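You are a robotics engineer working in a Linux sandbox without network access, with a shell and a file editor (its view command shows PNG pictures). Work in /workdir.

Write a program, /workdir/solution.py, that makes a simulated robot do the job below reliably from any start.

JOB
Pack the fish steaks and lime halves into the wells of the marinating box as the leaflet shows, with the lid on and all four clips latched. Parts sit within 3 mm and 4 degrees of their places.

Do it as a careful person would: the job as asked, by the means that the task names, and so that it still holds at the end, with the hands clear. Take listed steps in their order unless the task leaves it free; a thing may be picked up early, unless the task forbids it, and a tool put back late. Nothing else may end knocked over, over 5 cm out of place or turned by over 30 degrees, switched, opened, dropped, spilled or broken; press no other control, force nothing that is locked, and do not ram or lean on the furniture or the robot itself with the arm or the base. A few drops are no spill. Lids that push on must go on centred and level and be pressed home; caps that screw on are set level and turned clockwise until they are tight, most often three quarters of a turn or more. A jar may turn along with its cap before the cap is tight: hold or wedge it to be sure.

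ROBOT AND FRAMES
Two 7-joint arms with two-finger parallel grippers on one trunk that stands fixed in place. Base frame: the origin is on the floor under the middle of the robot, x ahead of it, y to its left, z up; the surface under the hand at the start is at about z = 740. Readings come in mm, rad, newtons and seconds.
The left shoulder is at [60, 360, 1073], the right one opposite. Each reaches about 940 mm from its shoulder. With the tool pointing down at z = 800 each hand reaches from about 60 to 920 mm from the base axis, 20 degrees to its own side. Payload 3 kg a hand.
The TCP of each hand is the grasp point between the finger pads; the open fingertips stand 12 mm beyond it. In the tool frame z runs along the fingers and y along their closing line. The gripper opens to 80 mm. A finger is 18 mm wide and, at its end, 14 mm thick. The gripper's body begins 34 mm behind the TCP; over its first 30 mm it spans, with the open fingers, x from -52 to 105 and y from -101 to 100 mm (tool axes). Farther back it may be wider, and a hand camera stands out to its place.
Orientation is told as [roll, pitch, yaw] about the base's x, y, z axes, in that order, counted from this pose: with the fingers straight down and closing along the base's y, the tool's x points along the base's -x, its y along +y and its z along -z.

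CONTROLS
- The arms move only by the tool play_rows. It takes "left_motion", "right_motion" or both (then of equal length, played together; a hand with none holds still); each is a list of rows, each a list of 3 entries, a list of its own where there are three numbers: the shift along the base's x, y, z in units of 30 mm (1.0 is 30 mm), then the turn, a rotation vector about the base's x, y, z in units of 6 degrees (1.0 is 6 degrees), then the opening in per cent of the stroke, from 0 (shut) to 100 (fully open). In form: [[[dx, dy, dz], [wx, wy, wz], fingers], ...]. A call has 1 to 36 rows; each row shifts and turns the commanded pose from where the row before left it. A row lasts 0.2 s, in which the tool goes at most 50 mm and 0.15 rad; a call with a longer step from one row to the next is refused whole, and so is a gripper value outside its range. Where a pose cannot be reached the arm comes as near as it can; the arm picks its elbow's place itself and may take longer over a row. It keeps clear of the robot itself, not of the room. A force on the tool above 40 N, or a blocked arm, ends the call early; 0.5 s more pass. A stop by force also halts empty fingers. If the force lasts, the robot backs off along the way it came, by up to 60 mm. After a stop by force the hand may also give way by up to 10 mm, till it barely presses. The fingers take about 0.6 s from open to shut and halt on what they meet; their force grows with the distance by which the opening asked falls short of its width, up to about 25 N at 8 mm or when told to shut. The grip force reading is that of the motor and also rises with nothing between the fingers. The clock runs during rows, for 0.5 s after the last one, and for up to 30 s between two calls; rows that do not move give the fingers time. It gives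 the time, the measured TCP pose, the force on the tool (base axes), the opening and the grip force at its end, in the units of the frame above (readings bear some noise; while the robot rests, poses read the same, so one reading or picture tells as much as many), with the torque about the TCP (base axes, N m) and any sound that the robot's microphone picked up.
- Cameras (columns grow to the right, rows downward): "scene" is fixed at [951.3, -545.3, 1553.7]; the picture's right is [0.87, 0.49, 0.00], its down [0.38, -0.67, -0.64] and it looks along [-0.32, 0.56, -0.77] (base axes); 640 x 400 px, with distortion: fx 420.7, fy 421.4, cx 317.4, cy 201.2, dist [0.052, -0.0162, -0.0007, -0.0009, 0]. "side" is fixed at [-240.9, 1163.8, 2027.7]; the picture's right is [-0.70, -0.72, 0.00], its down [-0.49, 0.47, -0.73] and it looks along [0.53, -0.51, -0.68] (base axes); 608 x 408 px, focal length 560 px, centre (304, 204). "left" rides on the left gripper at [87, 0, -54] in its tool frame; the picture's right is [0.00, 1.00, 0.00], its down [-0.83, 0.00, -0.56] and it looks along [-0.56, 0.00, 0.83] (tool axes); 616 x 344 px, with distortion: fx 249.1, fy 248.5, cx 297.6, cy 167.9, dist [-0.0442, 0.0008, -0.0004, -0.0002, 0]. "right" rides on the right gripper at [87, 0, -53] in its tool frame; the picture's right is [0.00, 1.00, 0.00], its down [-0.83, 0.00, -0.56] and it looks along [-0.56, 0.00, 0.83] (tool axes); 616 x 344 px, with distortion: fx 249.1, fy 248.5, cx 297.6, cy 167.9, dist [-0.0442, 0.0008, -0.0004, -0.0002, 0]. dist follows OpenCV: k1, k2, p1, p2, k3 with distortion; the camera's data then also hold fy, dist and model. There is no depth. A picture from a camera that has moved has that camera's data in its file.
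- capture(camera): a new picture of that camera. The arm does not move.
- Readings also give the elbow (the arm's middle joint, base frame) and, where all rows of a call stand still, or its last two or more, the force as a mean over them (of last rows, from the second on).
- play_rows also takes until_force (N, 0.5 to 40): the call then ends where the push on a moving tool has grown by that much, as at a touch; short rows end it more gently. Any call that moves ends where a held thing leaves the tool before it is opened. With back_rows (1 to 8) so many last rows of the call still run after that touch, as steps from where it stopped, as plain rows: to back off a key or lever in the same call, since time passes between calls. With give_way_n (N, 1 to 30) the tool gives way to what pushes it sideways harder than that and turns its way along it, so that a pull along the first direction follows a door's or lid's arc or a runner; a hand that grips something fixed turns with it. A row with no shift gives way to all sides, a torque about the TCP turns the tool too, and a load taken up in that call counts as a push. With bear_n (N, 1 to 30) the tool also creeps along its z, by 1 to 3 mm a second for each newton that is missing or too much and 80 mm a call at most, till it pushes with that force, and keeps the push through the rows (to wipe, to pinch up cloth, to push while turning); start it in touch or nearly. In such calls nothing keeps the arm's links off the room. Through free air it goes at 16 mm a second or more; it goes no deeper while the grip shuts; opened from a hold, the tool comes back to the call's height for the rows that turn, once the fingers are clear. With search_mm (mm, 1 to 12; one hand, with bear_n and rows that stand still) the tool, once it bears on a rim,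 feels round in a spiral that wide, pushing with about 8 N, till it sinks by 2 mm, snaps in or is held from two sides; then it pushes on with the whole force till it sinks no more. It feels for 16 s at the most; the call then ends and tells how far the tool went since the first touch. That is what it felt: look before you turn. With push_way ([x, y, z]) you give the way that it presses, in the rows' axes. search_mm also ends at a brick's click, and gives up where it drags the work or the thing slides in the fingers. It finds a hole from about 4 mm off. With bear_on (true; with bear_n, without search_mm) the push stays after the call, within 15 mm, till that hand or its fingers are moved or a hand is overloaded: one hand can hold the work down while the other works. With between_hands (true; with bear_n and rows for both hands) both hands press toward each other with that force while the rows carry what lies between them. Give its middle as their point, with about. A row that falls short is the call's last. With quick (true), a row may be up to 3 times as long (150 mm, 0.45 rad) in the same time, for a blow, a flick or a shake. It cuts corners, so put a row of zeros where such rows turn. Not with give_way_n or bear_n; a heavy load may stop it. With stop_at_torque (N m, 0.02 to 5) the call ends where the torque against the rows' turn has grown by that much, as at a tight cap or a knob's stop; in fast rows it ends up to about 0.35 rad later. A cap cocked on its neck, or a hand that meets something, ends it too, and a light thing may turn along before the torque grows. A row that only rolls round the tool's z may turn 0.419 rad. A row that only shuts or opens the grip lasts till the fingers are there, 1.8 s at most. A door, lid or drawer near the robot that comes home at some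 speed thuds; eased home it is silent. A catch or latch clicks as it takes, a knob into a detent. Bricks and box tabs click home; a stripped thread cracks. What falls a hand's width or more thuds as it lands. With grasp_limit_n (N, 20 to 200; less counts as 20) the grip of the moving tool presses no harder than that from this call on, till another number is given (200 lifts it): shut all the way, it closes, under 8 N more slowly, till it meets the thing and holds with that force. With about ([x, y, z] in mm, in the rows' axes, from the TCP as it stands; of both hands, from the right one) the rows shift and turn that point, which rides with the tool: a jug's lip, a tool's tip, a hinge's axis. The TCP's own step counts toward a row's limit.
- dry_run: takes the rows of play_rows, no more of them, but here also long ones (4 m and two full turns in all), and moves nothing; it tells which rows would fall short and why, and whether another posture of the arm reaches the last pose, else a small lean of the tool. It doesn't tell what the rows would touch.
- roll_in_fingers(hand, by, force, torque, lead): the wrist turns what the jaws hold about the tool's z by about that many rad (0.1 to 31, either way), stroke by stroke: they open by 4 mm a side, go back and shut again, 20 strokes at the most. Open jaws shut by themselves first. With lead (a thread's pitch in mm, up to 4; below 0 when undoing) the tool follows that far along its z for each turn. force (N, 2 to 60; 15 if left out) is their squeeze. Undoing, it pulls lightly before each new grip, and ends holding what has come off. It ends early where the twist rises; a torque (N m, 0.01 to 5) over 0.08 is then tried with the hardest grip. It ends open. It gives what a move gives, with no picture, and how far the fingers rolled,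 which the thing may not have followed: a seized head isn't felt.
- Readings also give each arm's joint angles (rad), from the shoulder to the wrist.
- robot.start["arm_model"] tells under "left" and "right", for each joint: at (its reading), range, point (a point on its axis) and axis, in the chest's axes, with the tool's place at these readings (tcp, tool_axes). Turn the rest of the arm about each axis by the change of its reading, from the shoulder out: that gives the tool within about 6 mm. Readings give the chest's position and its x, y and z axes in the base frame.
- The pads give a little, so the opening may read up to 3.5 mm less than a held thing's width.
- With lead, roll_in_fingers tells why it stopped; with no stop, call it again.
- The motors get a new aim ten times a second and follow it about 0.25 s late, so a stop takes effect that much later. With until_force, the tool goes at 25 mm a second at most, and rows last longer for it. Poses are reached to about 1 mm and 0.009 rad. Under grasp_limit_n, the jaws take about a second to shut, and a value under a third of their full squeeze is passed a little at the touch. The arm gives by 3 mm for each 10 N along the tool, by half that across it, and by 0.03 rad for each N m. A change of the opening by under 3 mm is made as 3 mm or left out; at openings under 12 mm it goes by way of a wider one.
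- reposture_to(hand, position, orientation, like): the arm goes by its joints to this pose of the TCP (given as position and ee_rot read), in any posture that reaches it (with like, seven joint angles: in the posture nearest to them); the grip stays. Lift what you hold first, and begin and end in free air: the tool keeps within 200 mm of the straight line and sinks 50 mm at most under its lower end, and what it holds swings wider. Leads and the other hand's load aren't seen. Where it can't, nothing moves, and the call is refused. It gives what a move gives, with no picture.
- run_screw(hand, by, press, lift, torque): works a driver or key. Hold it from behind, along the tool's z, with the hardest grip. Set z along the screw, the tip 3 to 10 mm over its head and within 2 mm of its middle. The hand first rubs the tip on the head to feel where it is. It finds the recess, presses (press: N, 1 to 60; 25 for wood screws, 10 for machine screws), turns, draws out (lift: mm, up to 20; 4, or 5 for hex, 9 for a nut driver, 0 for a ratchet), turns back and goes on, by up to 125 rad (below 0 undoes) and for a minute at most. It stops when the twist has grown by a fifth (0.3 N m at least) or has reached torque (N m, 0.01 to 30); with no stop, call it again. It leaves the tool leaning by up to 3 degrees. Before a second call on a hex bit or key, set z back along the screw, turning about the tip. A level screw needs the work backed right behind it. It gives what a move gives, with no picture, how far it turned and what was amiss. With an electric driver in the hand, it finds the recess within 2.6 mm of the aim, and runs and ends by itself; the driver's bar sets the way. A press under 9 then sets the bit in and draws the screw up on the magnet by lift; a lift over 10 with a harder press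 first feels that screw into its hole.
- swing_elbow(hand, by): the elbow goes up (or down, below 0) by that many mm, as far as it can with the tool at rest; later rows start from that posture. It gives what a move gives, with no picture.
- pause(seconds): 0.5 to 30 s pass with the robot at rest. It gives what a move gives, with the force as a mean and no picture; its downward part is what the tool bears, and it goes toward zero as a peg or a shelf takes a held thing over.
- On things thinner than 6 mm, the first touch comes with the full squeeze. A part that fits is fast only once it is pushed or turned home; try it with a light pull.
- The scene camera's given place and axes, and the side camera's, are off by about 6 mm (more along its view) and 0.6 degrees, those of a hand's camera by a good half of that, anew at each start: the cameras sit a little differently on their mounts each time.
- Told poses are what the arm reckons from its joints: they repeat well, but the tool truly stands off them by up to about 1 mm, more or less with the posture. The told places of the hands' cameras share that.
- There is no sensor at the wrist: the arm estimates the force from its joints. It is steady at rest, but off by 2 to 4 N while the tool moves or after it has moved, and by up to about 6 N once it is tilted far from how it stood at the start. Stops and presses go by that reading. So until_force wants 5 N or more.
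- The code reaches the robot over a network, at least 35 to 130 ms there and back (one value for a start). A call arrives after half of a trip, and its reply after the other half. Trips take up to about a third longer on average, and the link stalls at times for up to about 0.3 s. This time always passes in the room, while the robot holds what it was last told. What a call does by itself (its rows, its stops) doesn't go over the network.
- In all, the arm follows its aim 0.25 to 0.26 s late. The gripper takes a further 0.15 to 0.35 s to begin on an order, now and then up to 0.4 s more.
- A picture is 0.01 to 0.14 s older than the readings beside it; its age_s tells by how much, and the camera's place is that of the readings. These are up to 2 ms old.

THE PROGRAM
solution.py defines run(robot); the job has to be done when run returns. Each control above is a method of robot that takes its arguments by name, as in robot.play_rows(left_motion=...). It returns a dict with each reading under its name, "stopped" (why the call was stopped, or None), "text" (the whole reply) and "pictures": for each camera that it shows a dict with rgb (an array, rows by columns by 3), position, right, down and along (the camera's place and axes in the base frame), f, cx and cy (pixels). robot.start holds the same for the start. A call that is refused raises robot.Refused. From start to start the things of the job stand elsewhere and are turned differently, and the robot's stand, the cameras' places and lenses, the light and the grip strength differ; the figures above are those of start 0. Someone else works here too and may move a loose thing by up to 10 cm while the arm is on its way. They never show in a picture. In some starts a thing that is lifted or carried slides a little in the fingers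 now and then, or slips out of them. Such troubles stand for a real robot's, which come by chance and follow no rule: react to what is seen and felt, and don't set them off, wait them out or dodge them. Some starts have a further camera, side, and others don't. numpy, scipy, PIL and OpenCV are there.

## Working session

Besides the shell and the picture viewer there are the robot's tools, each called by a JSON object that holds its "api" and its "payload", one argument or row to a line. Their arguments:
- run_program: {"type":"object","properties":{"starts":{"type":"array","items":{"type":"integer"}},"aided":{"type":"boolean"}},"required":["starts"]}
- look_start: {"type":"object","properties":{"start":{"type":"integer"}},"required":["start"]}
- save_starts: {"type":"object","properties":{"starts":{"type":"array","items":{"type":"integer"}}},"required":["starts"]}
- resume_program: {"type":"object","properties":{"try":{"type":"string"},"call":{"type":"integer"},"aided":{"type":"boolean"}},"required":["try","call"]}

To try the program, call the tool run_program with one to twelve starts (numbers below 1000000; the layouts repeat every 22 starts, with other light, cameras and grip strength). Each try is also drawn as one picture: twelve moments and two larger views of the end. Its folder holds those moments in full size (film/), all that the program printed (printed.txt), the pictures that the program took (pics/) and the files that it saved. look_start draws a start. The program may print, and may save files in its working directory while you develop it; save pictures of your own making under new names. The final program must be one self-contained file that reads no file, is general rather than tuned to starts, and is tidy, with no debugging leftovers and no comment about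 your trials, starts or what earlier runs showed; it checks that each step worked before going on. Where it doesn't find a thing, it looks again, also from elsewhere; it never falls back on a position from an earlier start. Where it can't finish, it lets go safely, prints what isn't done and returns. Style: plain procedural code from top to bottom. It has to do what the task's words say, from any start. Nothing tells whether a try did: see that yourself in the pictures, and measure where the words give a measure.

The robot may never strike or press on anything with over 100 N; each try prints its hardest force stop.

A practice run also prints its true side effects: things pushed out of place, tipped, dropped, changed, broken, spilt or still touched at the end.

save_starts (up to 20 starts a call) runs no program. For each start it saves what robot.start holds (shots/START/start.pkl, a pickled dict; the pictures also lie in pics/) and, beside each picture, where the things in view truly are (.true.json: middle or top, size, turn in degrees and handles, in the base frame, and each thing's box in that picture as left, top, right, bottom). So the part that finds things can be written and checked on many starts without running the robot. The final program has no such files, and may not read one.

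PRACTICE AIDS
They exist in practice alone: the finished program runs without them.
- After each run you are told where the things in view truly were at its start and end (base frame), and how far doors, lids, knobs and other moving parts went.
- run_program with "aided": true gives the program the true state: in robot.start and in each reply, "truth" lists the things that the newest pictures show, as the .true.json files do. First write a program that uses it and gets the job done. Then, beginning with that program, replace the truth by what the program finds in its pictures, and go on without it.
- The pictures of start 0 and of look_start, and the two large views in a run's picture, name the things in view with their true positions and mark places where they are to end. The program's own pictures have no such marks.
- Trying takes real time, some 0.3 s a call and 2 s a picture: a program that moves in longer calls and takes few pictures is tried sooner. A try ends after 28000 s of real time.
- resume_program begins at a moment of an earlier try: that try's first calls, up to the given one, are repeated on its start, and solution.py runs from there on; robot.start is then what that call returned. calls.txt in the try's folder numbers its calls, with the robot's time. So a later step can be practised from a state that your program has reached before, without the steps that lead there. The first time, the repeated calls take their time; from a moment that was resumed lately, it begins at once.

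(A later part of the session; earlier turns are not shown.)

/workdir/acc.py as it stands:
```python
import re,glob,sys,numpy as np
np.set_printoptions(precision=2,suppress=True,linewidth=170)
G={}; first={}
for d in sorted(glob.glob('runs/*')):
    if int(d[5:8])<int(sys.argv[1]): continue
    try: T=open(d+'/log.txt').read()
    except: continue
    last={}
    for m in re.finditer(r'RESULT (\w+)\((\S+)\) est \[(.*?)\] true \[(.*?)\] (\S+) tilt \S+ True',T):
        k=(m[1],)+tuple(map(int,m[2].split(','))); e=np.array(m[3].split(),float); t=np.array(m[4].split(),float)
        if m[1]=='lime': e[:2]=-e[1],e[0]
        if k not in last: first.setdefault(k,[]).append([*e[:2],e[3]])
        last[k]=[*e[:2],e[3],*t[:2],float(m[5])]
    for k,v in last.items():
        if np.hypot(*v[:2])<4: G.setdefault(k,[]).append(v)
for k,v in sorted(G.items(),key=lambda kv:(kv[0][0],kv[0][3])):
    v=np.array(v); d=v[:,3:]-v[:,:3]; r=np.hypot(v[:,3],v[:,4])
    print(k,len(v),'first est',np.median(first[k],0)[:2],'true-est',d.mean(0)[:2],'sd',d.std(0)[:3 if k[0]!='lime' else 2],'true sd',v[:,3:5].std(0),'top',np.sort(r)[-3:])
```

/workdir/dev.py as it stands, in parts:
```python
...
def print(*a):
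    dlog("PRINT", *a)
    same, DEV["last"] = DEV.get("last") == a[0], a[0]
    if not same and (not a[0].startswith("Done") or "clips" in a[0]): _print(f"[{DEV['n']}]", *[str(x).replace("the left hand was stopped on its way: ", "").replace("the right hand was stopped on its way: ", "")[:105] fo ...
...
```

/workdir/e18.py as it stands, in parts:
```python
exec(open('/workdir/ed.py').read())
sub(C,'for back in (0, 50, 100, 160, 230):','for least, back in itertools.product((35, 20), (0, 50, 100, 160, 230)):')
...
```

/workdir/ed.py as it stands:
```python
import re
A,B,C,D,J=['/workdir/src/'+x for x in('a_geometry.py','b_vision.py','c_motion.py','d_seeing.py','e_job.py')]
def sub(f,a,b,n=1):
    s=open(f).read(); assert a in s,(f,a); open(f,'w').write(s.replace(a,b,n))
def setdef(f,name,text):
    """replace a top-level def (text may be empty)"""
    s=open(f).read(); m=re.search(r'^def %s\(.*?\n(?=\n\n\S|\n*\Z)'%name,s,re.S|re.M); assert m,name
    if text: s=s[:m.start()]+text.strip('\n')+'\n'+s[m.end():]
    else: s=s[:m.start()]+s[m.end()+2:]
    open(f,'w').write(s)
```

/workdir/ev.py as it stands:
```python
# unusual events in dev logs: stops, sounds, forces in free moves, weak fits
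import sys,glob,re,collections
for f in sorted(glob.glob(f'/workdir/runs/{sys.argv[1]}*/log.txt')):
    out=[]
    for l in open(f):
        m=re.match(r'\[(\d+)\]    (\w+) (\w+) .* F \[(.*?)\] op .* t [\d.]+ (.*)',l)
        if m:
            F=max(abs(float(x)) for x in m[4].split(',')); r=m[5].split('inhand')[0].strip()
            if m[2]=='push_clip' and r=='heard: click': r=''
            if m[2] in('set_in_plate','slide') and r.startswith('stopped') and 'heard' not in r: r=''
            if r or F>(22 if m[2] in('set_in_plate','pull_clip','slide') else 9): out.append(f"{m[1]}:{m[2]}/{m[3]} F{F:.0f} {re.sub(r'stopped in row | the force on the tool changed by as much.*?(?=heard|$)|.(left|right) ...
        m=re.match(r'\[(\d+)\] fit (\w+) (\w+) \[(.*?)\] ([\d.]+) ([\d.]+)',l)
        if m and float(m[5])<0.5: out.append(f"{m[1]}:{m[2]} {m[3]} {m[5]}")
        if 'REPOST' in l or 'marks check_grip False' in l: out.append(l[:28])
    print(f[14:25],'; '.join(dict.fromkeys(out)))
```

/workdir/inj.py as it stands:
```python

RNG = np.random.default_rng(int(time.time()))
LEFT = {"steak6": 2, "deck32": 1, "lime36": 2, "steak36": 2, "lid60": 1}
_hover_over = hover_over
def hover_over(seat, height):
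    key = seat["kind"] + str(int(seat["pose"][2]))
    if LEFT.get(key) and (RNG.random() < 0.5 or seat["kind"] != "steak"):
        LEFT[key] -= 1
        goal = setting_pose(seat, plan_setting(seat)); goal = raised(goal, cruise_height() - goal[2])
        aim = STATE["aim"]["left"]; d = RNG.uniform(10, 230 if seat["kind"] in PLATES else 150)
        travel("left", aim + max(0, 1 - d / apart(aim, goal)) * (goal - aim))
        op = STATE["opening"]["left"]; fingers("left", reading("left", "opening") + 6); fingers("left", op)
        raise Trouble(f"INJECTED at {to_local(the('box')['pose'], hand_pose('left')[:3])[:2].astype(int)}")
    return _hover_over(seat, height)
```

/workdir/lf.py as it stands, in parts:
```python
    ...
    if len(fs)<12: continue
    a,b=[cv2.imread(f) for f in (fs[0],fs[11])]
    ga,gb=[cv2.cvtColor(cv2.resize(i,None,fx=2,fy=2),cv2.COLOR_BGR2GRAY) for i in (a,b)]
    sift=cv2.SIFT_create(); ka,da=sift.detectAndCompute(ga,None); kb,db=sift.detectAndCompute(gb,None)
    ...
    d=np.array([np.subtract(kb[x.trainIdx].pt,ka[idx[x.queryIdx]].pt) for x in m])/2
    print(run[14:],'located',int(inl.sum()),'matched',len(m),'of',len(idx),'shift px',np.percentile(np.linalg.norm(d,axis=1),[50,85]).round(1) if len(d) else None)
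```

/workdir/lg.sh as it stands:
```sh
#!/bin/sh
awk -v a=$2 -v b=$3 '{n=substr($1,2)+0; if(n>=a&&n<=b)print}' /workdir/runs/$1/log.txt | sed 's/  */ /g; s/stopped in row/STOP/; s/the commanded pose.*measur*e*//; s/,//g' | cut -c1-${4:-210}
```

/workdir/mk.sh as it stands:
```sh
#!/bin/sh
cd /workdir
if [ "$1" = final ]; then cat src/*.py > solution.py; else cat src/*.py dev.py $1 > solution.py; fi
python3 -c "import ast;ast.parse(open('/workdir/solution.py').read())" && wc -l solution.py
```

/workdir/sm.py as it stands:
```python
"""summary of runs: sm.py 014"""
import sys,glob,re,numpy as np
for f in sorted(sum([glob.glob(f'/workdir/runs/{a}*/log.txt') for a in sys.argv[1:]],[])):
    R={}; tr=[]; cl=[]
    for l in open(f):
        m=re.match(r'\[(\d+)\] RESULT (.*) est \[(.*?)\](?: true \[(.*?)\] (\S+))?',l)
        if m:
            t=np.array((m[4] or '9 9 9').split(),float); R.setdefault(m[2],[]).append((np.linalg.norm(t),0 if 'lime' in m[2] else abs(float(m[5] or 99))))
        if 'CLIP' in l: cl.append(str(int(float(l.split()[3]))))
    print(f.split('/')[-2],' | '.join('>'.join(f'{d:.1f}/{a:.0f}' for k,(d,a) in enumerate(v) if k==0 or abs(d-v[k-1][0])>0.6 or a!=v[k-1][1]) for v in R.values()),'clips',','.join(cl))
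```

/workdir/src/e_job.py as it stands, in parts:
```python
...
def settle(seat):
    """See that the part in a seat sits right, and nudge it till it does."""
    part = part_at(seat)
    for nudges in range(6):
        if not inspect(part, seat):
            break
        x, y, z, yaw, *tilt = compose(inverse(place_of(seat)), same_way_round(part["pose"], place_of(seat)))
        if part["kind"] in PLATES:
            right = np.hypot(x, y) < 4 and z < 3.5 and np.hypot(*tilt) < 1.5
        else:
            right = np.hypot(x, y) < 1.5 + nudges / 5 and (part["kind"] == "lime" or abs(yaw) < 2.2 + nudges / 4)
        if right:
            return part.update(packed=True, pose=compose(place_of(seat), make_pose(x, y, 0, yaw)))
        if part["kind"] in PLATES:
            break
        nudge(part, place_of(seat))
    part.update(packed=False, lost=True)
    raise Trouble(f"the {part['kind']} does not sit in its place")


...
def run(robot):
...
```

```bash
cd /workdir && python3 - <<'E'
exec(open('/workdir/ed.py').read())
sub(J,'< 1.5 + nudges / 5 and','< 1.3 + nudges / 5 and')
s=open('lf.py').read()
s=s.replace("    a,b=[cv2.imread(f) for f in (fs[0],fs[11])]\n","    for last in (11,10,9):\n    a,b=[cv2.imread(f) for f in (fs[0],fs[last])]\n")
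h,t=s.split("    for last in (11,10,9):\n")
t=t.replace("    print(run[14:],","    if len(m)<25 and last>9: continue\n    print(run[14:],'frame',last,")+"    break\n"
open('lf.py','w').write(h+"    for last in (11,10,9):\n"+"".join("  "+l+"\n" for l in t.splitlines()))
E
python3 lf.py 041_start46; ./mk.sh
```

```text
041_start46 frame 10 located 128 matched 79 of 276 shift px [0.3 1.4]
1649 solution.py
```

{"api": "run_program", "payload": {
  "starts": [51,60,61,62,63,65],
  "aided": true
}}

```text
start 51: the program ran to its end; ended at 1023 s after 537 calls; force stops 0; side effects: none; picture: runs/042_start51/film.png
truly, at the start (base frame, mm): steel marinating box middle [742.0, 238.0, 773.0], turned -145.0 degrees; white upper deck middle [601.0, 555.0, 755.0], turned -97.0 degrees; clear box lid middle [880.0, 667.0, 756.0], turned 80.0 degrees; turmeric rubbed fish steak middle [530.0, -233.0, 750.0], turned -174.0 degrees; turmeric rubbed fish steak middle [495.0, -123.0, 751.0], turned -10.0 degrees; turmeric rubbed fish steak middle [608.0, -35.0, 751.0], turned -90.0 degrees; turmeric rubbed fish steak middle [700.0, -34.0, 751.0], turned 97.0 degrees; turmeric rubbed fish steak middle [480.0, -27.0, 751.0], turned -79.0 degrees; turmeric rubbed fish steak middle [887.0, -75.0, 749.0], turned 82.0 degrees; turmeric rubbed fish steak middle [785.0, 31.0, 751.0], turned 6.0 degrees; turmeric rubbed fish steak middle [724.0, -177.0, 751.0], turned -124.0 degrees; lime half middle [517.0, 230.0, 754.0], turned -85.0 degrees; lime half middle [522.0, 162.0, 754.0], turned -85.0 degrees; front box clip middle [672.0, 337.0, 781.0], turned to 70.0 degrees (shut 0.0, open 70.0); right box clip middle [614.0, 147.0, 781.0], turned to 70.0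 degrees (shut 0.0, open 70.0); small steel dish middle [520.0, 196.0, 744.0], turned -85.0 degrees
truly, at the end (base frame, mm): steel marinating box middle [741.0, 238.0, 773.0], turned -144.0 degrees; white upper deck middle [741.0, 238.0, 787.0], turned -145.0 degrees; clear box lid middle [740.0, 238.0, 816.0], turned 35.0 degrees; turmeric rubbed fish steak middle [776.0, 316.0, 785.0], turned 36.0 degrees; turmeric rubbed fish steak middle [827.0, 247.0, 755.0], turned 36.0 degrees; turmeric rubbed fish steak middle [657.0, 230.0, 755.0], turned -145.0 degrees; turmeric rubbed fish steak middle [706.0, 160.0, 755.0], turned 35.0 degrees; turmeric rubbed fish steak middle [777.0, 316.0, 755.0], turned 35.0 degrees; turmeric rubbed fish steak middle [706.0, 162.0, 785.0], turned 35.0 degrees; turmeric rubbed fish steak middle [656.0, 231.0, 785.0], turned -145.0 degrees; turmeric rubbed fish steak middle [826.0, 246.0, 785.0], turned 35.0 degrees; lime half middle [708.0, 283.0, 786.0], turned -95.0 degrees; lime half middle [774.0, 194.0, 786.0], turned -125.0 degrees; front box clip middle [684.0, 318.0, 798.0], turned to 0.0 degrees (shut 0.0, open 70.0)
truly, parts that move: front box clip turns from 0 (shut) to 70 (open) degrees: 70 at the start, 0 to 70 on the way, 0 at the end; right box clip turns from 0 (shut) to 70 (open) degrees: 70 at the start, 0 to 70 on the way, 0 at the end; left box clip turns from 0 (shut) to 70 (open) degrees: 70 at the start, 0 to 70 on the way, 0 at the end; back box clip turns from 0 (shut) to 70 (open) degrees: 70 at the start, 0.1 to 70 on the way, 0.1 at the end
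[535] Done: the clips

start 60: the program ran to its end; ended at 1026 s after 574 calls; force stops 0; side effects: none; picture: runs/042_start60/film.png
truly, at the start (base frame, mm): steel marinating box middle [694.0, 266.0, 773.0], turned 1.0 degrees; white upper deck middle [571.0, 530.0, 755.0], turned -93.0 degrees; clear box lid middle [820.0, 642.0, 756.0], turned -104.0 degrees; turmeric rubbed fish steak middle [572.0, -80.0, 751.0], turned 76.0 degrees; turmeric rubbed fish steak middle [446.0, -127.0, 751.0], turned -118.0 degrees; turmeric rubbed fish steak middle [784.0, -77.0, 751.0], turned -37.0 degrees; turmeric rubbed fish steak middle [626.0, 105.0, 749.0], turned 26.0 degrees; turmeric rubbed fish steak middle [650.0, -18.0, 751.0], turned -81.0 degrees; turmeric rubbed fish steak middle [786.0, 34.0, 750.0], turned -144.0 degrees; turmeric rubbed fish steak middle [679.0, -262.0, 749.0], turned 63.0 degrees; turmeric rubbed fish steak middle [845.0, -197.0, 749.0], turned 45.0 degrees; lime half middle [488.0, 295.0, 754.0], turned -106.0 degrees; lime half middle [469.0, 230.0, 754.0], turned -106.0 degrees; left box clip middle [537.0, 264.0, 781.0], turned to 70.0 degrees (shut 0.0, open 70.0); steel fish board middle [610.0, -75.0, 741.0], turned -90.0 degrees; small steel dish middle [479.0, 263.0, 744.0], turned -106.0 degrees
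truly, at the end (base frame, mm): steel marinating box middle [693.0, 267.0, 773.0], turned 1.0 degrees; white upper deck middle [693.0, 268.0, 787.0], turned 1.0 degrees; clear box lid middle [693.0, 267.0, 816.0], turned -179.0 degrees; turmeric rubbed fish steak middle [768.0, 225.0, 755.0], turned -179.0 degrees; turmeric rubbed fish steak middle [766.0, 310.0, 755.0], turned 0.0 degrees; turmeric rubbed fish steak middle [619.0, 222.0, 755.0], turned -178.0 degrees; turmeric rubbed fish steak middle [768.0, 226.0, 785.0], turned 1.0 degrees; turmeric rubbed fish steak middle [618.0, 308.0, 755.0], turned -179.0 degrees; turmeric rubbed fish steak middle [619.0, 308.0, 785.0], turned -178.0 degrees; turmeric rubbed fish steak middle [765.0, 312.0, 785.0], turned -179.0 degrees; turmeric rubbed fish steak middle [620.0, 224.0, 785.0], turned 2.0 degrees; lime half middle [695.0, 213.0, 786.0], turned 180.0 degrees; lime half middle [692.0, 322.0, 786.0], turned 15.0 degrees; back box clip middle [691.0, 365.0, 798.0], turned to 0.0 degrees (shut 0.0, open 70.0)
truly, parts that move: left box clip turns from 0 (shut) to 70 (open) degrees: 70 at the start, 0 to 70 on the way, 0 at the end; back box clip turns from 0 (shut) to 70 (open) degrees: 70 at the start, 0 to 70 on the way, 0 at the end; front box clip turns from 0 (shut) to 70 (open) degrees: 70 at the start, 0.1 to 70 on the way, 0.1 at the end; right box clip turns from 0 (shut) to 70 (open) degrees: 70 at the start, 0 to 70 on the way, 0 at the end
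[572] Done: the clips

start 61: the program ran to its end; ended at 1115 s after 584 calls; force stops 0; side effects: none; picture: runs/042_start61/film.png
truly, at the start (base frame, mm): steel marinating box middle [669.0, 240.0, 773.0], turned 86.0 degrees; white upper deck middle [616.0, 552.0, 755.0], turned -83.0 degrees; clear box lid middle [875.0, 528.0, 756.0], turned 3.0 degrees; turmeric rubbed fish steak middle [435.0, -54.0, 751.0], turned 159.0 degrees; turmeric rubbed fish steak middle [440.0, -177.0, 751.0], turned 90.0 degrees; turmeric rubbed fish steak middle [557.0, -147.0, 751.0], turned -71.0 degrees; turmeric rubbed fish steak middle [491.0, -297.0, 749.0], turned -51.0 degrees; turmeric rubbed fish steak middle [675.0, 9.0, 750.0], turned 13.0 degrees; turmeric rubbed fish steak middle [647.0, -261.0, 750.0], turned 112.0 degrees; turmeric rubbed fish steak middle [832.0, 45.0, 749.0], turned 118.0 degrees; turmeric rubbed fish steak middle [835.0, -121.0, 749.0], turned -170.0 degrees; lime half middle [468.0, 134.0, 754.0], turned -72.0 degrees; lime half middle [489.0, 69.0, 754.0], turned -72.0 degrees; back box clip middle [548.0, 247.0, 781.0], turned to 70.0 degrees (shut 0.0, open 70.0); small steel dish middle [478.0, 102.0, 744.0], turned -72.0 degrees; left box clip middle [659.0, 83.0, 781.0], turned to 70.0 degrees (shut 0.0, open 70.0)
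truly, at the end (base frame, mm): steel marinating box middle [668.0, 239.0, 773.0], turned 87.0 degrees; white upper deck middle [668.0, 240.0, 787.0], turned -93.0 degrees; clear box lid middle [668.0, 239.0, 816.0], turned -93.0 degrees; turmeric rubbed fish steak middle [630.0, 315.0, 755.0], turned -94.0 degrees; turmeric rubbed fish steak middle [715.0, 310.0, 755.0], turned -95.0 degrees; turmeric rubbed fish steak middle [621.0, 168.0, 755.0], turned -93.0 degrees; turmeric rubbed fish steak middle [628.0, 315.0, 785.0], turned 89.0 degrees; turmeric rubbed fish steak middle [715.0, 309.0, 785.0], turned -94.0 degrees; turmeric rubbed fish steak middle [707.0, 163.0, 755.0], turned 87.0 degrees; turmeric rubbed fish steak middle [621.0, 168.0, 785.0], turned 88.0 degrees; turmeric rubbed fish steak middle [707.0, 165.0, 785.0], turned -94.0 degrees; lime half middle [614.0, 242.0, 786.0], turned 165.0 degrees; lime half middle [722.0, 237.0, 786.0], turned 30.0 degrees; right box clip middle [676.0, 373.0, 798.0], turned to 0.0 degrees (shut 0.0, open 70.0)
truly, parts that move: back box clip turns from 0 (shut) to 70 (open) degrees: 70 at the start, 0 to 70 on the way, 0 at the end; left box clip turns from 0 (shut) to 70 (open) degrees: 70 at the start, 0 to 70 on the way, 0 at the end; right box clip turns from 0 (shut) to 70 (open) degrees: 70 at the start, 0 to 70 on the way, 0 at the end; front box clip turns from 0 (shut) to 70 (open) degrees: 70 at the start, 0.1 to 70 on the way, 0.1 at the end
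[582] Done: the clips

start 62: the program ran to its end; ended at 1153 s after 632 calls; force stops 0; side effects: none; picture: runs/042_start62/film.png
truly, at the start (base frame, mm): steel marinating box middle [652.0, 185.0, 773.0], turned -85.0 degrees; white upper deck middle [557.0, 473.0, 755.0], turned -83.0 degrees; clear box lid middle [833.0, 507.0, 756.0], turned -168.0 degrees; turmeric rubbed fish steak middle [514.0, -213.0, 751.0], turned 76.0 degrees; turmeric rubbed fish steak middle [607.0, -106.0, 751.0], turned -109.0 degrees; turmeric rubbed fish steak middle [832.0, -280.0, 750.0], turned -151.0 degrees; turmeric rubbed fish steak middle [634.0, -338.0, 750.0], turned -87.0 degrees; turmeric rubbed fish steak middle [803.0, -7.0, 749.0], turned 3.0 degrees; turmeric rubbed fish steak middle [821.0, -161.0, 751.0], turned 23.0 degrees; turmeric rubbed fish steak middle [719.0, -111.0, 751.0], turned 122.0 degrees; turmeric rubbed fish steak middle [614.0, -248.0, 751.0], turned 8.0 degrees; lime half middle [470.0, 127.0, 754.0], turned -92.0 degrees; lime half middle [468.0, 59.0, 754.0], turned -92.0 degrees; front box clip middle [531.0, 174.0, 781.0], turned to 70.0 degrees (shut 0.0, open 70.0); left box clip middle [639.0, 341.0, 781.0], turned to 70.0 degrees (shut 0.0, open 70.0); small steel dish middle [469.0, 93.0, 744.0], turned -92.0 degrees
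truly, at the end (base frame, mm): steel marinating box middle [652.0, 185.0, 773.0], turned -85.0 degrees; white upper deck middle [651.0, 186.0, 787.0], turned -85.0 degrees; clear box lid middle [651.0, 185.0, 816.0], turned -85.0 degrees; turmeric rubbed fish steak middle [688.0, 261.0, 755.0], turned 95.0 degrees; turmeric rubbed fish steak middle [603.0, 254.0, 755.0], turned -86.0 degrees; turmeric rubbed fish steak middle [616.0, 110.0, 785.0], turned -85.0 degrees; turmeric rubbed fish steak middle [603.0, 254.0, 785.0], turned -85.0 degrees; turmeric rubbed fish steak middle [700.0, 117.0, 785.0], turned -84.0 degrees; turmeric rubbed fish steak middle [687.0, 262.0, 785.0], turned 94.0 degrees; turmeric rubbed fish steak middle [616.0, 108.0, 755.0], turned 95.0 degrees; turmeric rubbed fish steak middle [701.0, 116.0, 755.0], turned 95.0 degrees; lime half middle [597.0, 182.0, 786.0], turned 108.0 degrees; lime half middle [706.0, 190.0, 786.0], turned 33.0 degrees; left box clip middle [641.0, 318.0, 798.0], turned to 0.0 degrees (shut 0.0, open 70.0)
truly, parts that move: front box clip turns from 0 (shut) to 70 (open) degrees: 70 at the start, 0 to 70 on the way, 0 at the end; left box clip turns from 0 (shut) to 70 (open) degrees: 70 at the start, 0 to 70 on the way, 0 at the end; right box clip turns from 0 (shut) to 70 (open) degrees: 70 at the start, 0 to 70 on the way, 0 at the end; back box clip turns from 0 (shut) to 70 (open) degrees: 70 at the start, 0.1 to 70 on the way, 0.1 at the end
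[630] Done: the clips

start 63: the program ran to its end; ended at 1115 s after 599 calls; force stops 0; side effects: none; picture: runs/042_start63/film.png
truly, at the start (base frame, mm): steel marinating box middle [703.0, 206.0, 773.0], turned -103.0 degrees; white upper deck middle [598.0, 550.0, 755.0], turned -95.0 degrees; clear box lid middle [864.0, 537.0, 756.0], turned -167.0 degrees; turmeric rubbed fish steak middle [518.0, -73.0, 751.0], turned -9.0 degrees; turmeric rubbed fish steak middle [491.0, -289.0, 751.0], turned 56.0 degrees; turmeric rubbed fish steak middle [573.0, -147.0, 751.0], turned -178.0 degrees; turmeric rubbed fish steak middle [657.0, -241.0, 751.0], turned 34.0 degrees; turmeric rubbed fish steak middle [623.0, -36.0, 750.0], turned 122.0 degrees; turmeric rubbed fish steak middle [895.0, -211.0, 749.0], turned 84.0 degrees; turmeric rubbed fish steak middle [813.0, -59.0, 751.0], turned -97.0 degrees; turmeric rubbed fish steak middle [818.0, -273.0, 751.0], turned -100.0 degrees; lime half middle [510.0, 207.0, 754.0], turned -83.0 degrees; lime half middle [519.0, 140.0, 754.0], turned -83.0 degrees; front box clip middle [584.0, 233.0, 781.0], turned to 70.0 degrees (shut 0.0, open 70.0); small steel dish middle [515.0, 174.0, 744.0], turned -83.0 degrees; right box clip middle [668.0, 53.0, 781.0], turned to 70.0 degrees (shut 0.0, open 70.0)
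truly, at the end (base frame, mm): steel marinating box middle [702.0, 207.0, 773.0], turned -103.0 degrees; white upper deck middle [701.0, 207.0, 787.0], turned -103.0 degrees; clear box lid middle [701.0, 207.0, 816.0], turned -103.0 degrees; turmeric rubbed fish steak middle [676.0, 290.0, 755.0], turned 76.0 degrees; turmeric rubbed fish steak middle [727.0, 125.0, 755.0], turned 77.0 degrees; turmeric rubbed fish steak middle [644.0, 145.0, 755.0], turned -102.0 degrees; turmeric rubbed fish steak middle [675.0, 288.0, 785.0], turned -104.0 degrees; turmeric rubbed fish steak middle [760.0, 269.0, 755.0], turned -102.0 degrees; turmeric rubbed fish steak middle [726.0, 126.0, 785.0], turned 76.0 degrees; turmeric rubbed fish steak middle [643.0, 146.0, 785.0], turned -103.0 degrees; turmeric rubbed fish steak middle [757.0, 268.0, 785.0], turned 77.0 degrees; lime half middle [647.0, 219.0, 786.0], turned 114.0 degrees; lime half middle [753.0, 195.0, 786.0], turned 54.0 degrees; left box clip middle [732.0, 337.0, 798.0], turned to 0.0 degrees (shut 0.0, open 70.0)
truly, parts that move: front box clip turns from 0 (shut) to 70 (open) degrees: 70 at the start, 0 to 70 on the way, 0 at the end; right box clip turns from 0 (shut) to 70 (open) degrees: 70 at the start, 0 to 70 on the way, 0 at the end; left box clip turns from 0 (shut) to 70 (open) degrees: 70 at the start, 0 to 70 on the way, 0 at the end; back box clip turns from 0 (shut) to 70 (open) degrees: 70 at the start, 0.1 to 70 on the way, 0.1 at the end
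[54] Trouble with the lower steaks: stopped in row 18 (left hand): the held thing left the tool; the commanded
[128] Trouble with the lower steaks: stopped in row 11 (left hand): the held thing left the tool; the commanded
[597] Done: the clips

start 65: the program ran to its end; ended at 1090 s after 580 calls; force stops 0; side effects: none; picture: runs/042_start65/film.png
truly, at the start (base frame, mm): steel marinating box middle [720.0, 315.0, 773.0], turned 179.0 degrees; white upper deck middle [655.0, 605.0, 755.0], turned -77.0 degrees; clear box lid middle [903.0, 637.0, 756.0], turned -87.0 degrees; turmeric rubbed fish steak middle [620.0, -239.0, 749.0], turned 160.0 degrees; turmeric rubbed fish steak middle [814.0, 38.0, 751.0], turned 81.0 degrees; turmeric rubbed fish steak middle [719.0, -181.0, 749.0], turned -2.0 degrees; turmeric rubbed fish steak middle [620.0, -80.0, 751.0], turned -98.0 degrees; turmeric rubbed fish steak middle [696.0, 68.0, 751.0], turned 18.0 degrees; turmeric rubbed fish steak middle [700.0, -81.0, 751.0], turned -95.0 degrees; turmeric rubbed fish steak middle [490.0, 35.0, 751.0], turned -157.0 degrees; turmeric rubbed fish steak middle [810.0, -133.0, 751.0], turned -71.0 degrees; lime half middle [510.0, 224.0, 754.0], turned -85.0 degrees; lime half middle [517.0, 156.0, 754.0], turned -85.0 degrees; right box clip middle [563.0, 319.0, 781.0], turned to 70.0 degrees (shut 0.0, open 70.0); small steel dish middle [514.0, 190.0, 744.0], turned -85.0 degrees; steel fish board middle [660.0, -25.0, 741.0], turned -90.0 degrees
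truly, at the end (base frame, mm): steel marinating box middle [720.0, 315.0, 773.0], turned 178.0 degrees; white upper deck middle [719.0, 314.0, 787.0], turned -2.0 degrees; clear box lid middle [720.0, 314.0, 816.0], turned -2.0 degrees; turmeric rubbed fish steak middle [644.0, 274.0, 785.0], turned -2.0 degrees; turmeric rubbed fish steak middle [795.0, 354.0, 785.0], turned 179.0 degrees; turmeric rubbed fish steak middle [649.0, 360.0, 785.0], turned -2.0 degrees; turmeric rubbed fish steak middle [793.0, 270.0, 755.0], turned -2.0 degrees; turmeric rubbed fish steak middle [648.0, 360.0, 755.0], turned -1.0 degrees; turmeric rubbed fish steak middle [795.0, 355.0, 755.0], turned -2.0 degrees; turmeric rubbed fish steak middle [645.0, 274.0, 755.0], turned 178.0 degrees; turmeric rubbed fish steak middle [791.0, 269.0, 785.0], turned -2.0 degrees; lime half middle [717.0, 259.0, 786.0], turned -176.0 degrees; lime half middle [721.0, 369.0, 786.0], turned 93.0 degrees; front box clip middle [723.0, 413.0, 798.0], turned to 0.1 degrees (shut 0.0, open 70.0); right box clip middle [586.0, 319.0, 798.0], turned to 0.0 degrees (shut 0.0, open 70.0)
truly, parts that move: right box clip turns from 0 (shut) to 70 (open) degrees: 70 at the start, 0 to 70 on the way, 0 at the end; front box clip turns from 0 (shut) to 70 (open) degrees: 70 at the start, 0.1 to 70 on the way, 0.1 at the end; left box clip turns from 0 (shut) to 70 (open) degrees: 70 at the start, 0 to 70 on the way, 0 at the end; back box clip turns from 0 (shut) to 70 (open) degrees: 70 at the start, 0 to 70 on the way, 0 at the end
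[491] Trouble with the clips: stopped in row 6 (left hand): the force on the tool changed by as much as was ask
[578] Done: the clips
```

```bash
cd /workdir; python3 lf.py 042; python3 sm.py 042; python3 ev.py 042 | sed 's/[0-9]*:put_aside.fetch F[0-9] [0-9] :;*//g'; ./lg.sh 042_start65 470 506 150 | grep -v "spot\|fit"
```

```text
042_start51 frame 11 located 141 matched 338 of 383 shift px [0.  0.1]
042_start60 frame 11 located 116 matched 127 of 328 shift px [0. 0.]
042_start61 frame 11 located 146 matched 210 of 346 shift px [0.  0.1]
042_start62 frame 10 located 146 matched 106 of 356 shift px [0.3 0.6]
042_start63 frame 11 located 148 matched 159 of 290 shift px [0.  0.1]
042_start65 frame 11 located 138 matched 78 of 301 shift px [ 0.7 44. ]
042_start51 2.2/1 | 1.7/1 | 0.7/0 | 0.8/0 | 0.0/0 | 1.1/0 | 0.7/0 | 0.8/1 | 0.7/0 | 0.7/0 | 0.6/0 | 1.0/0 clips 70,30,2,70,26,1,70,24,0,70,26,3
042_start60 1.5/1 | 0.4/0 | 1.3/1 | 1.8/0 | 1.0/0 | 1.0/0 | 2.9/0>2.0/0 | 0.6/0 | 1.6/1 | 1.2/1 | 3.7/1>2.6/1>1.8/1 | 1.4/0 clips 70,22,0,70,26,1,70,26,0,70,25,2
042_start61 1.4/0 | 1.4/1>0.5/1 | 1.7/0 | 0.6/0 | 0.0/1 | 0.9/0 | 1.6/0 | 0.8/2>1.6/2 | 1.8/0 | 0.4/1 | 1.5/1>0.7/0 | 0.0/0 clips 70,28,2,70,21,0,70,22,0,70,26,1
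042_start62 1.5/1 | 1.1/1 | 1.9/0 | 0.4/0 | 0.0/0 | 1.8/0>1.0/0 | 0.2/0 | 1.9/0 | 0.4/1 | 1.3/0 | 1.5/1>0.9/1 | 0.0/0 clips 70,26,2,70,28,0,70,28,1,70,28,0
042_start63 6.0/0>3.9/0>3.2/0 | 1.6/2 | 4.1/2>1.3/1>0.2/1 | 1.3/0 | 1.0/0 | 0.4/0 | 1.3/0 | 1.3/0 | 1.8/0 | 1.1/0 | 1.0/1 | 1.4/0 clips 70,28,0,70,28,1,70,25,0,70,28,2
042_start65 0.3/0 | 1.0/0 | 2.0/0 | 1.2/0 | 0.0/0 | 0.1/0 | 1.2/0 | 1.0/1>1.5/0 | 0.5/0>1.2/0 | 1.8/1>1.3/0 | 0.8/0 | 1.0/0 clips 70,29,3,70,2,70,26,1,70,27,1,70,26,2
042_start51 55:check_box box 0.48; 55:check_box box 0.49; [415] REPOSTURE left [ 0.2  
042_start60    
042_start61 60:set_in_food/pack F1 6 :; 119:line_up steak 0.00; 119:line_up steak 0.20;   359:fingers/squeeze F1 5 : the held thing left the tool; the commanded po
042_start62 55:check_box box 0.43;  95:check_box box 0.40; 95:check_box box 0.39;   325:set_in_food/pack F1 6 :;  376:check_box deck 0.48; 
042_start63 54:move/fly F2 18 : the held thing left the tool; the commanded p; 128:move/hover_over F2 11 : the held thing left the tool; the commanded p;   
042_start65  491:move/pull_clip F2 6 :
[470] move rise l 4 [575.8 318.5 865.1] [ 0. 0.3 -1.6] F [-1.9 1.9 0.2] op 45.9 0.1 t 866.6 
[471] move fly l 13 [759.0 273.7 934.1] [ 0. 25.1 -46.8] F [-1.8 1.9 1.5] op 80.1 0.0 t 870.3 
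[473] move fly l 10 [625.8 277.4 870.3] [ -0.1 25.1 -46.8] F [-0.2 2.0 -0.4] op 80.1 0.1 t 874.0 
[474] CLIP 0 29.0 true {}
[475] move fly l 13 [543.8 319.5 830.7] [ 0.2 0.1 -1.9] F [-1.1 1.5 -0.2] op 0.0 24.0 t 878.2 
[476] move trim l 2 [542.9 320.4 830.6] [ 0.2 0.2 -1.9] F [-1.2 0.7 0.5] op 0.0 24.2 t 879.2 
[477] move push_clip l 7 [543.4 320.3 800.8] [-0.3 -0.1 -1.9] F [-1.6 2.7 0.7] op 0.0 24.0 t 881.2 
[478] push_clip latch l 14 [564.0 319.8 811.7] [-0.3 -0.1 -1.9] F [-1.4 1.9 -1.0] op 0.0 24.5 t 884.6 heard: click 
[479] push_clip latch l 4 [543.3 319.7 801.1] [-0.3 -0.1 -1.9] F [-0.4 2.2 0.8] op 0.0 24.3 t 886.1 
[480] move rise l 5 [542.9 320.0 864.3] [-0.3 -0.1 -1.9] F [-0.8 2.0 -1.0] op 0.0 24.3 t 887.7 
[481] move fly l 13 [759.3 272.6 934.2] [ -0.3 24.9 -46.7] F [-1.3 2.2 1.0] op 79.8 0.0 t 891.5 
[483] move fly l 10 [625.7 276.9 870.7] [ -0.3 24.8 -46.7] F [-1.7 1.3 -0.5] op 79.8 0.1 t 894.8 
[484] CLIP 0 3.0 true {}
[485] move fly l 10 [759.0 272.5 934.2] [ -0.3 24.9 -46.7] F [-2.1 1.5 -0.2] op 79.8 0.0 t 897.6 
[487] move fly l 15 [836.9 255.0 870.2] [ -0.4 25. -106.6] F [-3.1 2.3 0.2] op 79.8 0.0 t 902.0 
[488] CLIP 180 70.0 true {}
[489] move fly l 22 [887.9 307.8 824.4] [ -0.8 -12. -1.7] F [-0.9 1.1 -0.3] op 45.9 0.0 t 907.7 
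[490] move trim l 3 [887.7 309.3 813.3] [ -0.1 -12.2 -1.9] F [-0.8 1.6 -0.8] op 45.9 0.0 t 908.9 
[491] move pull_clip l 6 [888.4 309.1 794.0] [ 0. -12.1 -1.7] F [-1.4 1.8 0.6] op 45.9 0.0 t 910.8 STOP 6 (left hand): the force on the tool changed b
[491] PRINT Trouble with the clips: the left hand was stopped on its way: STOP 6 (left hand): the force on the tool changed by as much as was asked; t
[492] fingers release l 5 [888.6 309.5 794.5] [ -0.1 -12.1 -1.7] F [-1.5 2.1 0.8] op 52.9 0.0 t 912.8 
[493] move rise l 5 [888.2 309.5 864.8] [ -0.1 -12.1 -1.7] F [-1.3 1.3 -0.9] op 52.9 0.0 t 914.4 
[494] move fly l 14 [759.3 273.9 935.3] [ -0.2 24.9 -46.6] F [-0.7 2.4 0.2] op 79.8 0.0 t 918.3 
[496] move fly l 3 [759.3 273.9 935.4] [ -0.2 24.9 -46.6] F [-1.0 2.1 0.1] op 79.8 0.1 t 920.5 
[498] move fly l 10 [625.9 278.6 870.9] [ -0.2 24.9 -46.6] F [-1.2 2.0 -0.6] op 79.8 0.0 t 924.2 
[499] CLIP 0 2.0 true {}
[500] move fly l 10 [759.4 273.9 935.0] [ -0.2 24.9 -46.6] F [-2.3 2.0 0.1] op 79.8 0.0 t 927.0 
[502] move fly l 15 [837.1 257.0 871.1] [ -0.1 24.9 -106.8] F [-2.1 2.0 0.1] op 79.8 0.0 t 931.8 
[503] CLIP 180 70.0 true {}
[504] move fly l 22 [887.7 309.6 825.1] [ -0.6 -12. -1.8] F [-1.0 1.5 -1.1] op 45.9 0.1 t 937.4 
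[505] move trim l 3 [887.5 309.3 812.8] [ -0.6 -12. -1.9] F [-1.0 1.4 0.4] op 45.9 0.1 t 938.6 
[506] move trim l 2 [888.0 308.3 813.3] [ -0.1 -11.7 -1.9] F [-1.1 1.4 -0.7] op 45.9 0.0 t 939.6 
```

```bash
cd /workdir && grep "RESULT steak(73,43,6)\|marks inspect\|FALLEN\|fit inspect\|fit search" runs/042_start63/log.txt | head -24 | cut -c1-150; echo; grep "RESULT lime\|RESULT steak(-73,-43,36\|RESULT deck" runs/042_start60/log.txt | cut -c1-130; python3 acc.py 35 | cut -c1-170
```

```text
[64] FALLEN steak 0.60 [672.4 286.1 743.3  81.5  -4.4   4.9] ERR [ 0.1 -4.2 -2.8] 4.5 tilt 0.0
[64] fit search steak [672.6 290.6 749.1  77.9   2.    2.3] 0.92 3.70 ERR [-0.  -0.7  3.1] 0.9 tilt 0.0
[66] fit inspect steak [673.  289.9 746.   74.8   0.    0. ] 0.94 1.00 ERR [-0.  -1.1 -0. ] -2.2 tilt 0.0
[66] marks inspect False [0. 0. 0. 0.] ERR [-0.  -1.1 -0. ] -2.2 tilt 0.0
[66] marks inspect True [-0.1 -0.2  0.   2.2] ERR [-0.1 -1.3 -0. ] 0.0 tilt 0.0
[66] RESULT steak(73,43,6) est [ 2.   4.6  0.  -0.3  0.   0. ] true [3.3 5.  0. ] 0.0 tilt 0.0 True
[74] fit inspect steak [674.9 288.4 746.   76.3   0.    0. ] 0.91 1.00 ERR [ 0.9 -0.6 -0. ] -0.7 tilt 0.0
[74] marks inspect False [0. 0. 0. 0.] ERR [ 0.9 -0.6 -0. ] -0.7 tilt 0.0
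[74] marks inspect True [-0.1 -0.2  0.   0.7] ERR [ 0.8 -0.8 -0. ] 0.0 tilt 0.0
[74] RESULT steak(73,43,6) est [ 0.7  3.   0.  -0.2  0.   0. ] true [1.6 3.6 0. ] 0.0 tilt 0.0 True
[82] fit inspect steak [675.5 288.4 746.   74.5   0.    0. ] 0.88 1.00 ERR [ 0.5 -0.6 -0. ] -2.5 tilt 0.0
[82] marks inspect False [0. 0. 0. 0.] ERR [ 0.5 -0.6 -0. ] -2.5 tilt 0.0
[82] marks inspect True [-0.2  0.1  0.   2.6] ERR [ 0.3 -0.6 -0. ] 0.1 tilt 0.0
[82] RESULT steak(73,43,6) est [ 0.7  2.4  0.  -0.1  0.   0. ] true [1.7 2.7 0. ] 0.0 tilt 0.0 True
[89] fit inspect steak [676.4 288.2 746.   75.2   0.    0. ] 0.80 1.00 ERR [ 0.4 -0.8 -0. ] -1.8 tilt 0.0
[89] marks inspect False [0. 0. 0. 0.] ERR [ 0.4 -0.8 -0. ] -1.8 tilt 0.0
[89] marks inspect True [-0.1  0.   0.   1.6] ERR [ 0.4 -0.8 -0. ] -0.2 tilt 0.0
[89] RESULT steak(73,43,6) est [ 0.7  1.3  0.  -0.4  0.   0. ] true [2.  1.7 0. ] 0.0 tilt 0.0 True
[114] fit inspect steak [761.6 269.1 746.   79.4   0.    0. ] 0.73 1.00 ERR [-0.4  0.1 -0. ] 0.4 tilt 0.0
[114] fit inspect steak [761.6 269.1 746.   79.4   0.    0. ] 0.73 1.00 ERR [-0.4  0.1 -0. ] 0.4 tilt 0.0
[114] fit inspect steak [761.6 269.1 746.   79.4   0.    0. ] 0.73 1.00 ERR [-0.4  0.1 -0. ] 0.4 tilt 0.0
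[114] fit inspect steak [761.6 269.1 746.   79.4   0.    0. ] 0.73 1.00 ERR [-0.4  0.1 -0. ] 0.4 tilt 0.0
[114] marks inspect False [0. 0. 0. 0.] ERR [-0.4  0.1 -0. ] 0.4 tilt 0.0
[114] marks inspect True [-0.1 -0.8  0.  -1.1] ERR [-0.5 -0.7 -0. ] -0.6 tilt 0.0

[192] RESULT deck(0,0,32) est [ 0.3  0.8 -0.8 -0.2  0.   0. ] true [0. 1. 0.] 0.0 tilt 0.0 True
[194] RESULT deck(0,0,32) est [ 0.3  0.8 -0.8 -0.2  0.   0. ] true [0. 1. 0.] 0.0 tilt 0.0 True
[218] RESULT lime(0,55,36) est [-0.8 -0.2 -0.  89.   0.   0. ] true [0.1 1.  0. ] 14.0 tilt 0.0 True
[241] RESULT lime(0,-55,36) est [ 1.2  1.1 -0.  88.9  0.   0. ] true [-2.1  2.   0. ] -2.0 tilt 0.0 True
[249] RESULT lime(0,-55,36) est [ 0.8 -0.8 -0.  88.9  0.   0. ] true [-0.1  2.   0. ] -2.0 tilt 0.0 True
[251] RESULT lime(0,55,36) est [-0.5  0.3 -0.  88.9  0.   0. ] true [0.1 1.  0. ] 14.0 tilt 0.0 True
[253] RESULT lime(0,-55,36) est [ 0.8 -0.8 -0.  88.9  0.   0. ] true [-0.1  2.   0. ] -2.0 tilt 0.0 True
[417] RESULT steak(-73,-43,36) est [0.5 1.9 0.  0.3 0.  0. ] true [-0.9  3.6  0. ] 1.0 tilt 0.0 True
[424] RESULT steak(-73,-43,36) est [1.  1.2 0.  0.2 0.  0. ] true [0.1 2.6 0. ] 1.0 tilt 0.0 True
[431] RESULT steak(-73,-43,36) est [-0.1  0.5  0.   0.3  0.   0. ] true [-0.9  1.6  0. ] 1.0 tilt 0.0 True
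[439] RESULT steak(-73,-43,36) est [-0.1  0.5  0.   0.3  0.   0. ] true [-0.9  1.5  0. ] 1.0 tilt 0.0 True
('deck', 0, 0, 32) 20 first est [0.35 0.1 ] true-est [0.11 0.1 ] sd [0.51 0.49 0.31] true sd [0.72 0.64] top [1.42 1.44 2.22]
('lid', 0, 0, 60) 17 first est [-0.1  0.1] true-est [-0.06  0.22] sd [0.62 0.67 0.38] true sd [0.67 0.72] top [1.39 1.41 1.44]
('lime', 0, 55, 36) 18 first est [-0.15 -0.1 ] true-est [0.13 0.36] sd [0.62 0.61] true sd [0.67 0.68] top [1.34 1.36 2.11]
('lime', 0, -55, 36) 17 first est [-0.2  0.4] true-est [0.48 0.08] sd [0.72 0.5 ] true sd [0.9  0.69] top [1.72 1.88 2.  ]
('steak', 73, 43, 6) 20 first est [ 0.7 -0.4] true-est [0.13 0.  ] sd [0.74 0.87 0.59] true sd [0.98 0.93] top [1.98 2.56 2.62]
('steak', 73, -43, 6) 20 first est [0.6 0. ] true-est [0.14 0.13] sd [0.68 0.67 0.67] true sd [0.97 0.74] top [2.11 2.24 2.42]
('steak', -73, 43, 6) 20 first est [-0.55  0.35] true-est [-0.47 -0.16] sd [0.55 0.53 0.8 ] true sd [0.66 0.53] top [1.9  1.96 1.99]
('steak', -73, -43, 6) 20 first est [-0.45  0.1 ] true-est [-0.35 -0.12] sd [0.48 0.86 0.54] true sd [0.6 0.8] top [1.92 2.01 2.3 ]
('steak', 73, 43, 36) 17 first est [-0.2 -0.4] true-est [0.49 0.39] sd [0.77 0.61 0.72] true sd [0.72 0.83] top [1.65 2.02 2.4 ]
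('steak', 73, -43, 36) 17 first est [-0.2  0.4] true-est [0.42 0.32] sd [0.72 0.62 0.45] true sd [0.6  0.87] top [1.81 1.84 2.32]
('steak', -73, 43, 36) 17 first est [ 0.3 -0.3] true-est [-0.5   0.02] sd [0.64 0.96 0.44] true sd [0.79 1.  ] top [1.75 1.98 2.28]
('steak', -73, -43, 36) 17 first est [0.4 0.5] true-est [-0.24  0.01] sd [0.67 0.75 0.69] true sd [0.91 0.92] top [2.02 2.02 2.82]
```

```bash
cd /workdir && cp -r src src_bak42 && ./mk.sh inj.py
```

```text
1663 solution.py
```

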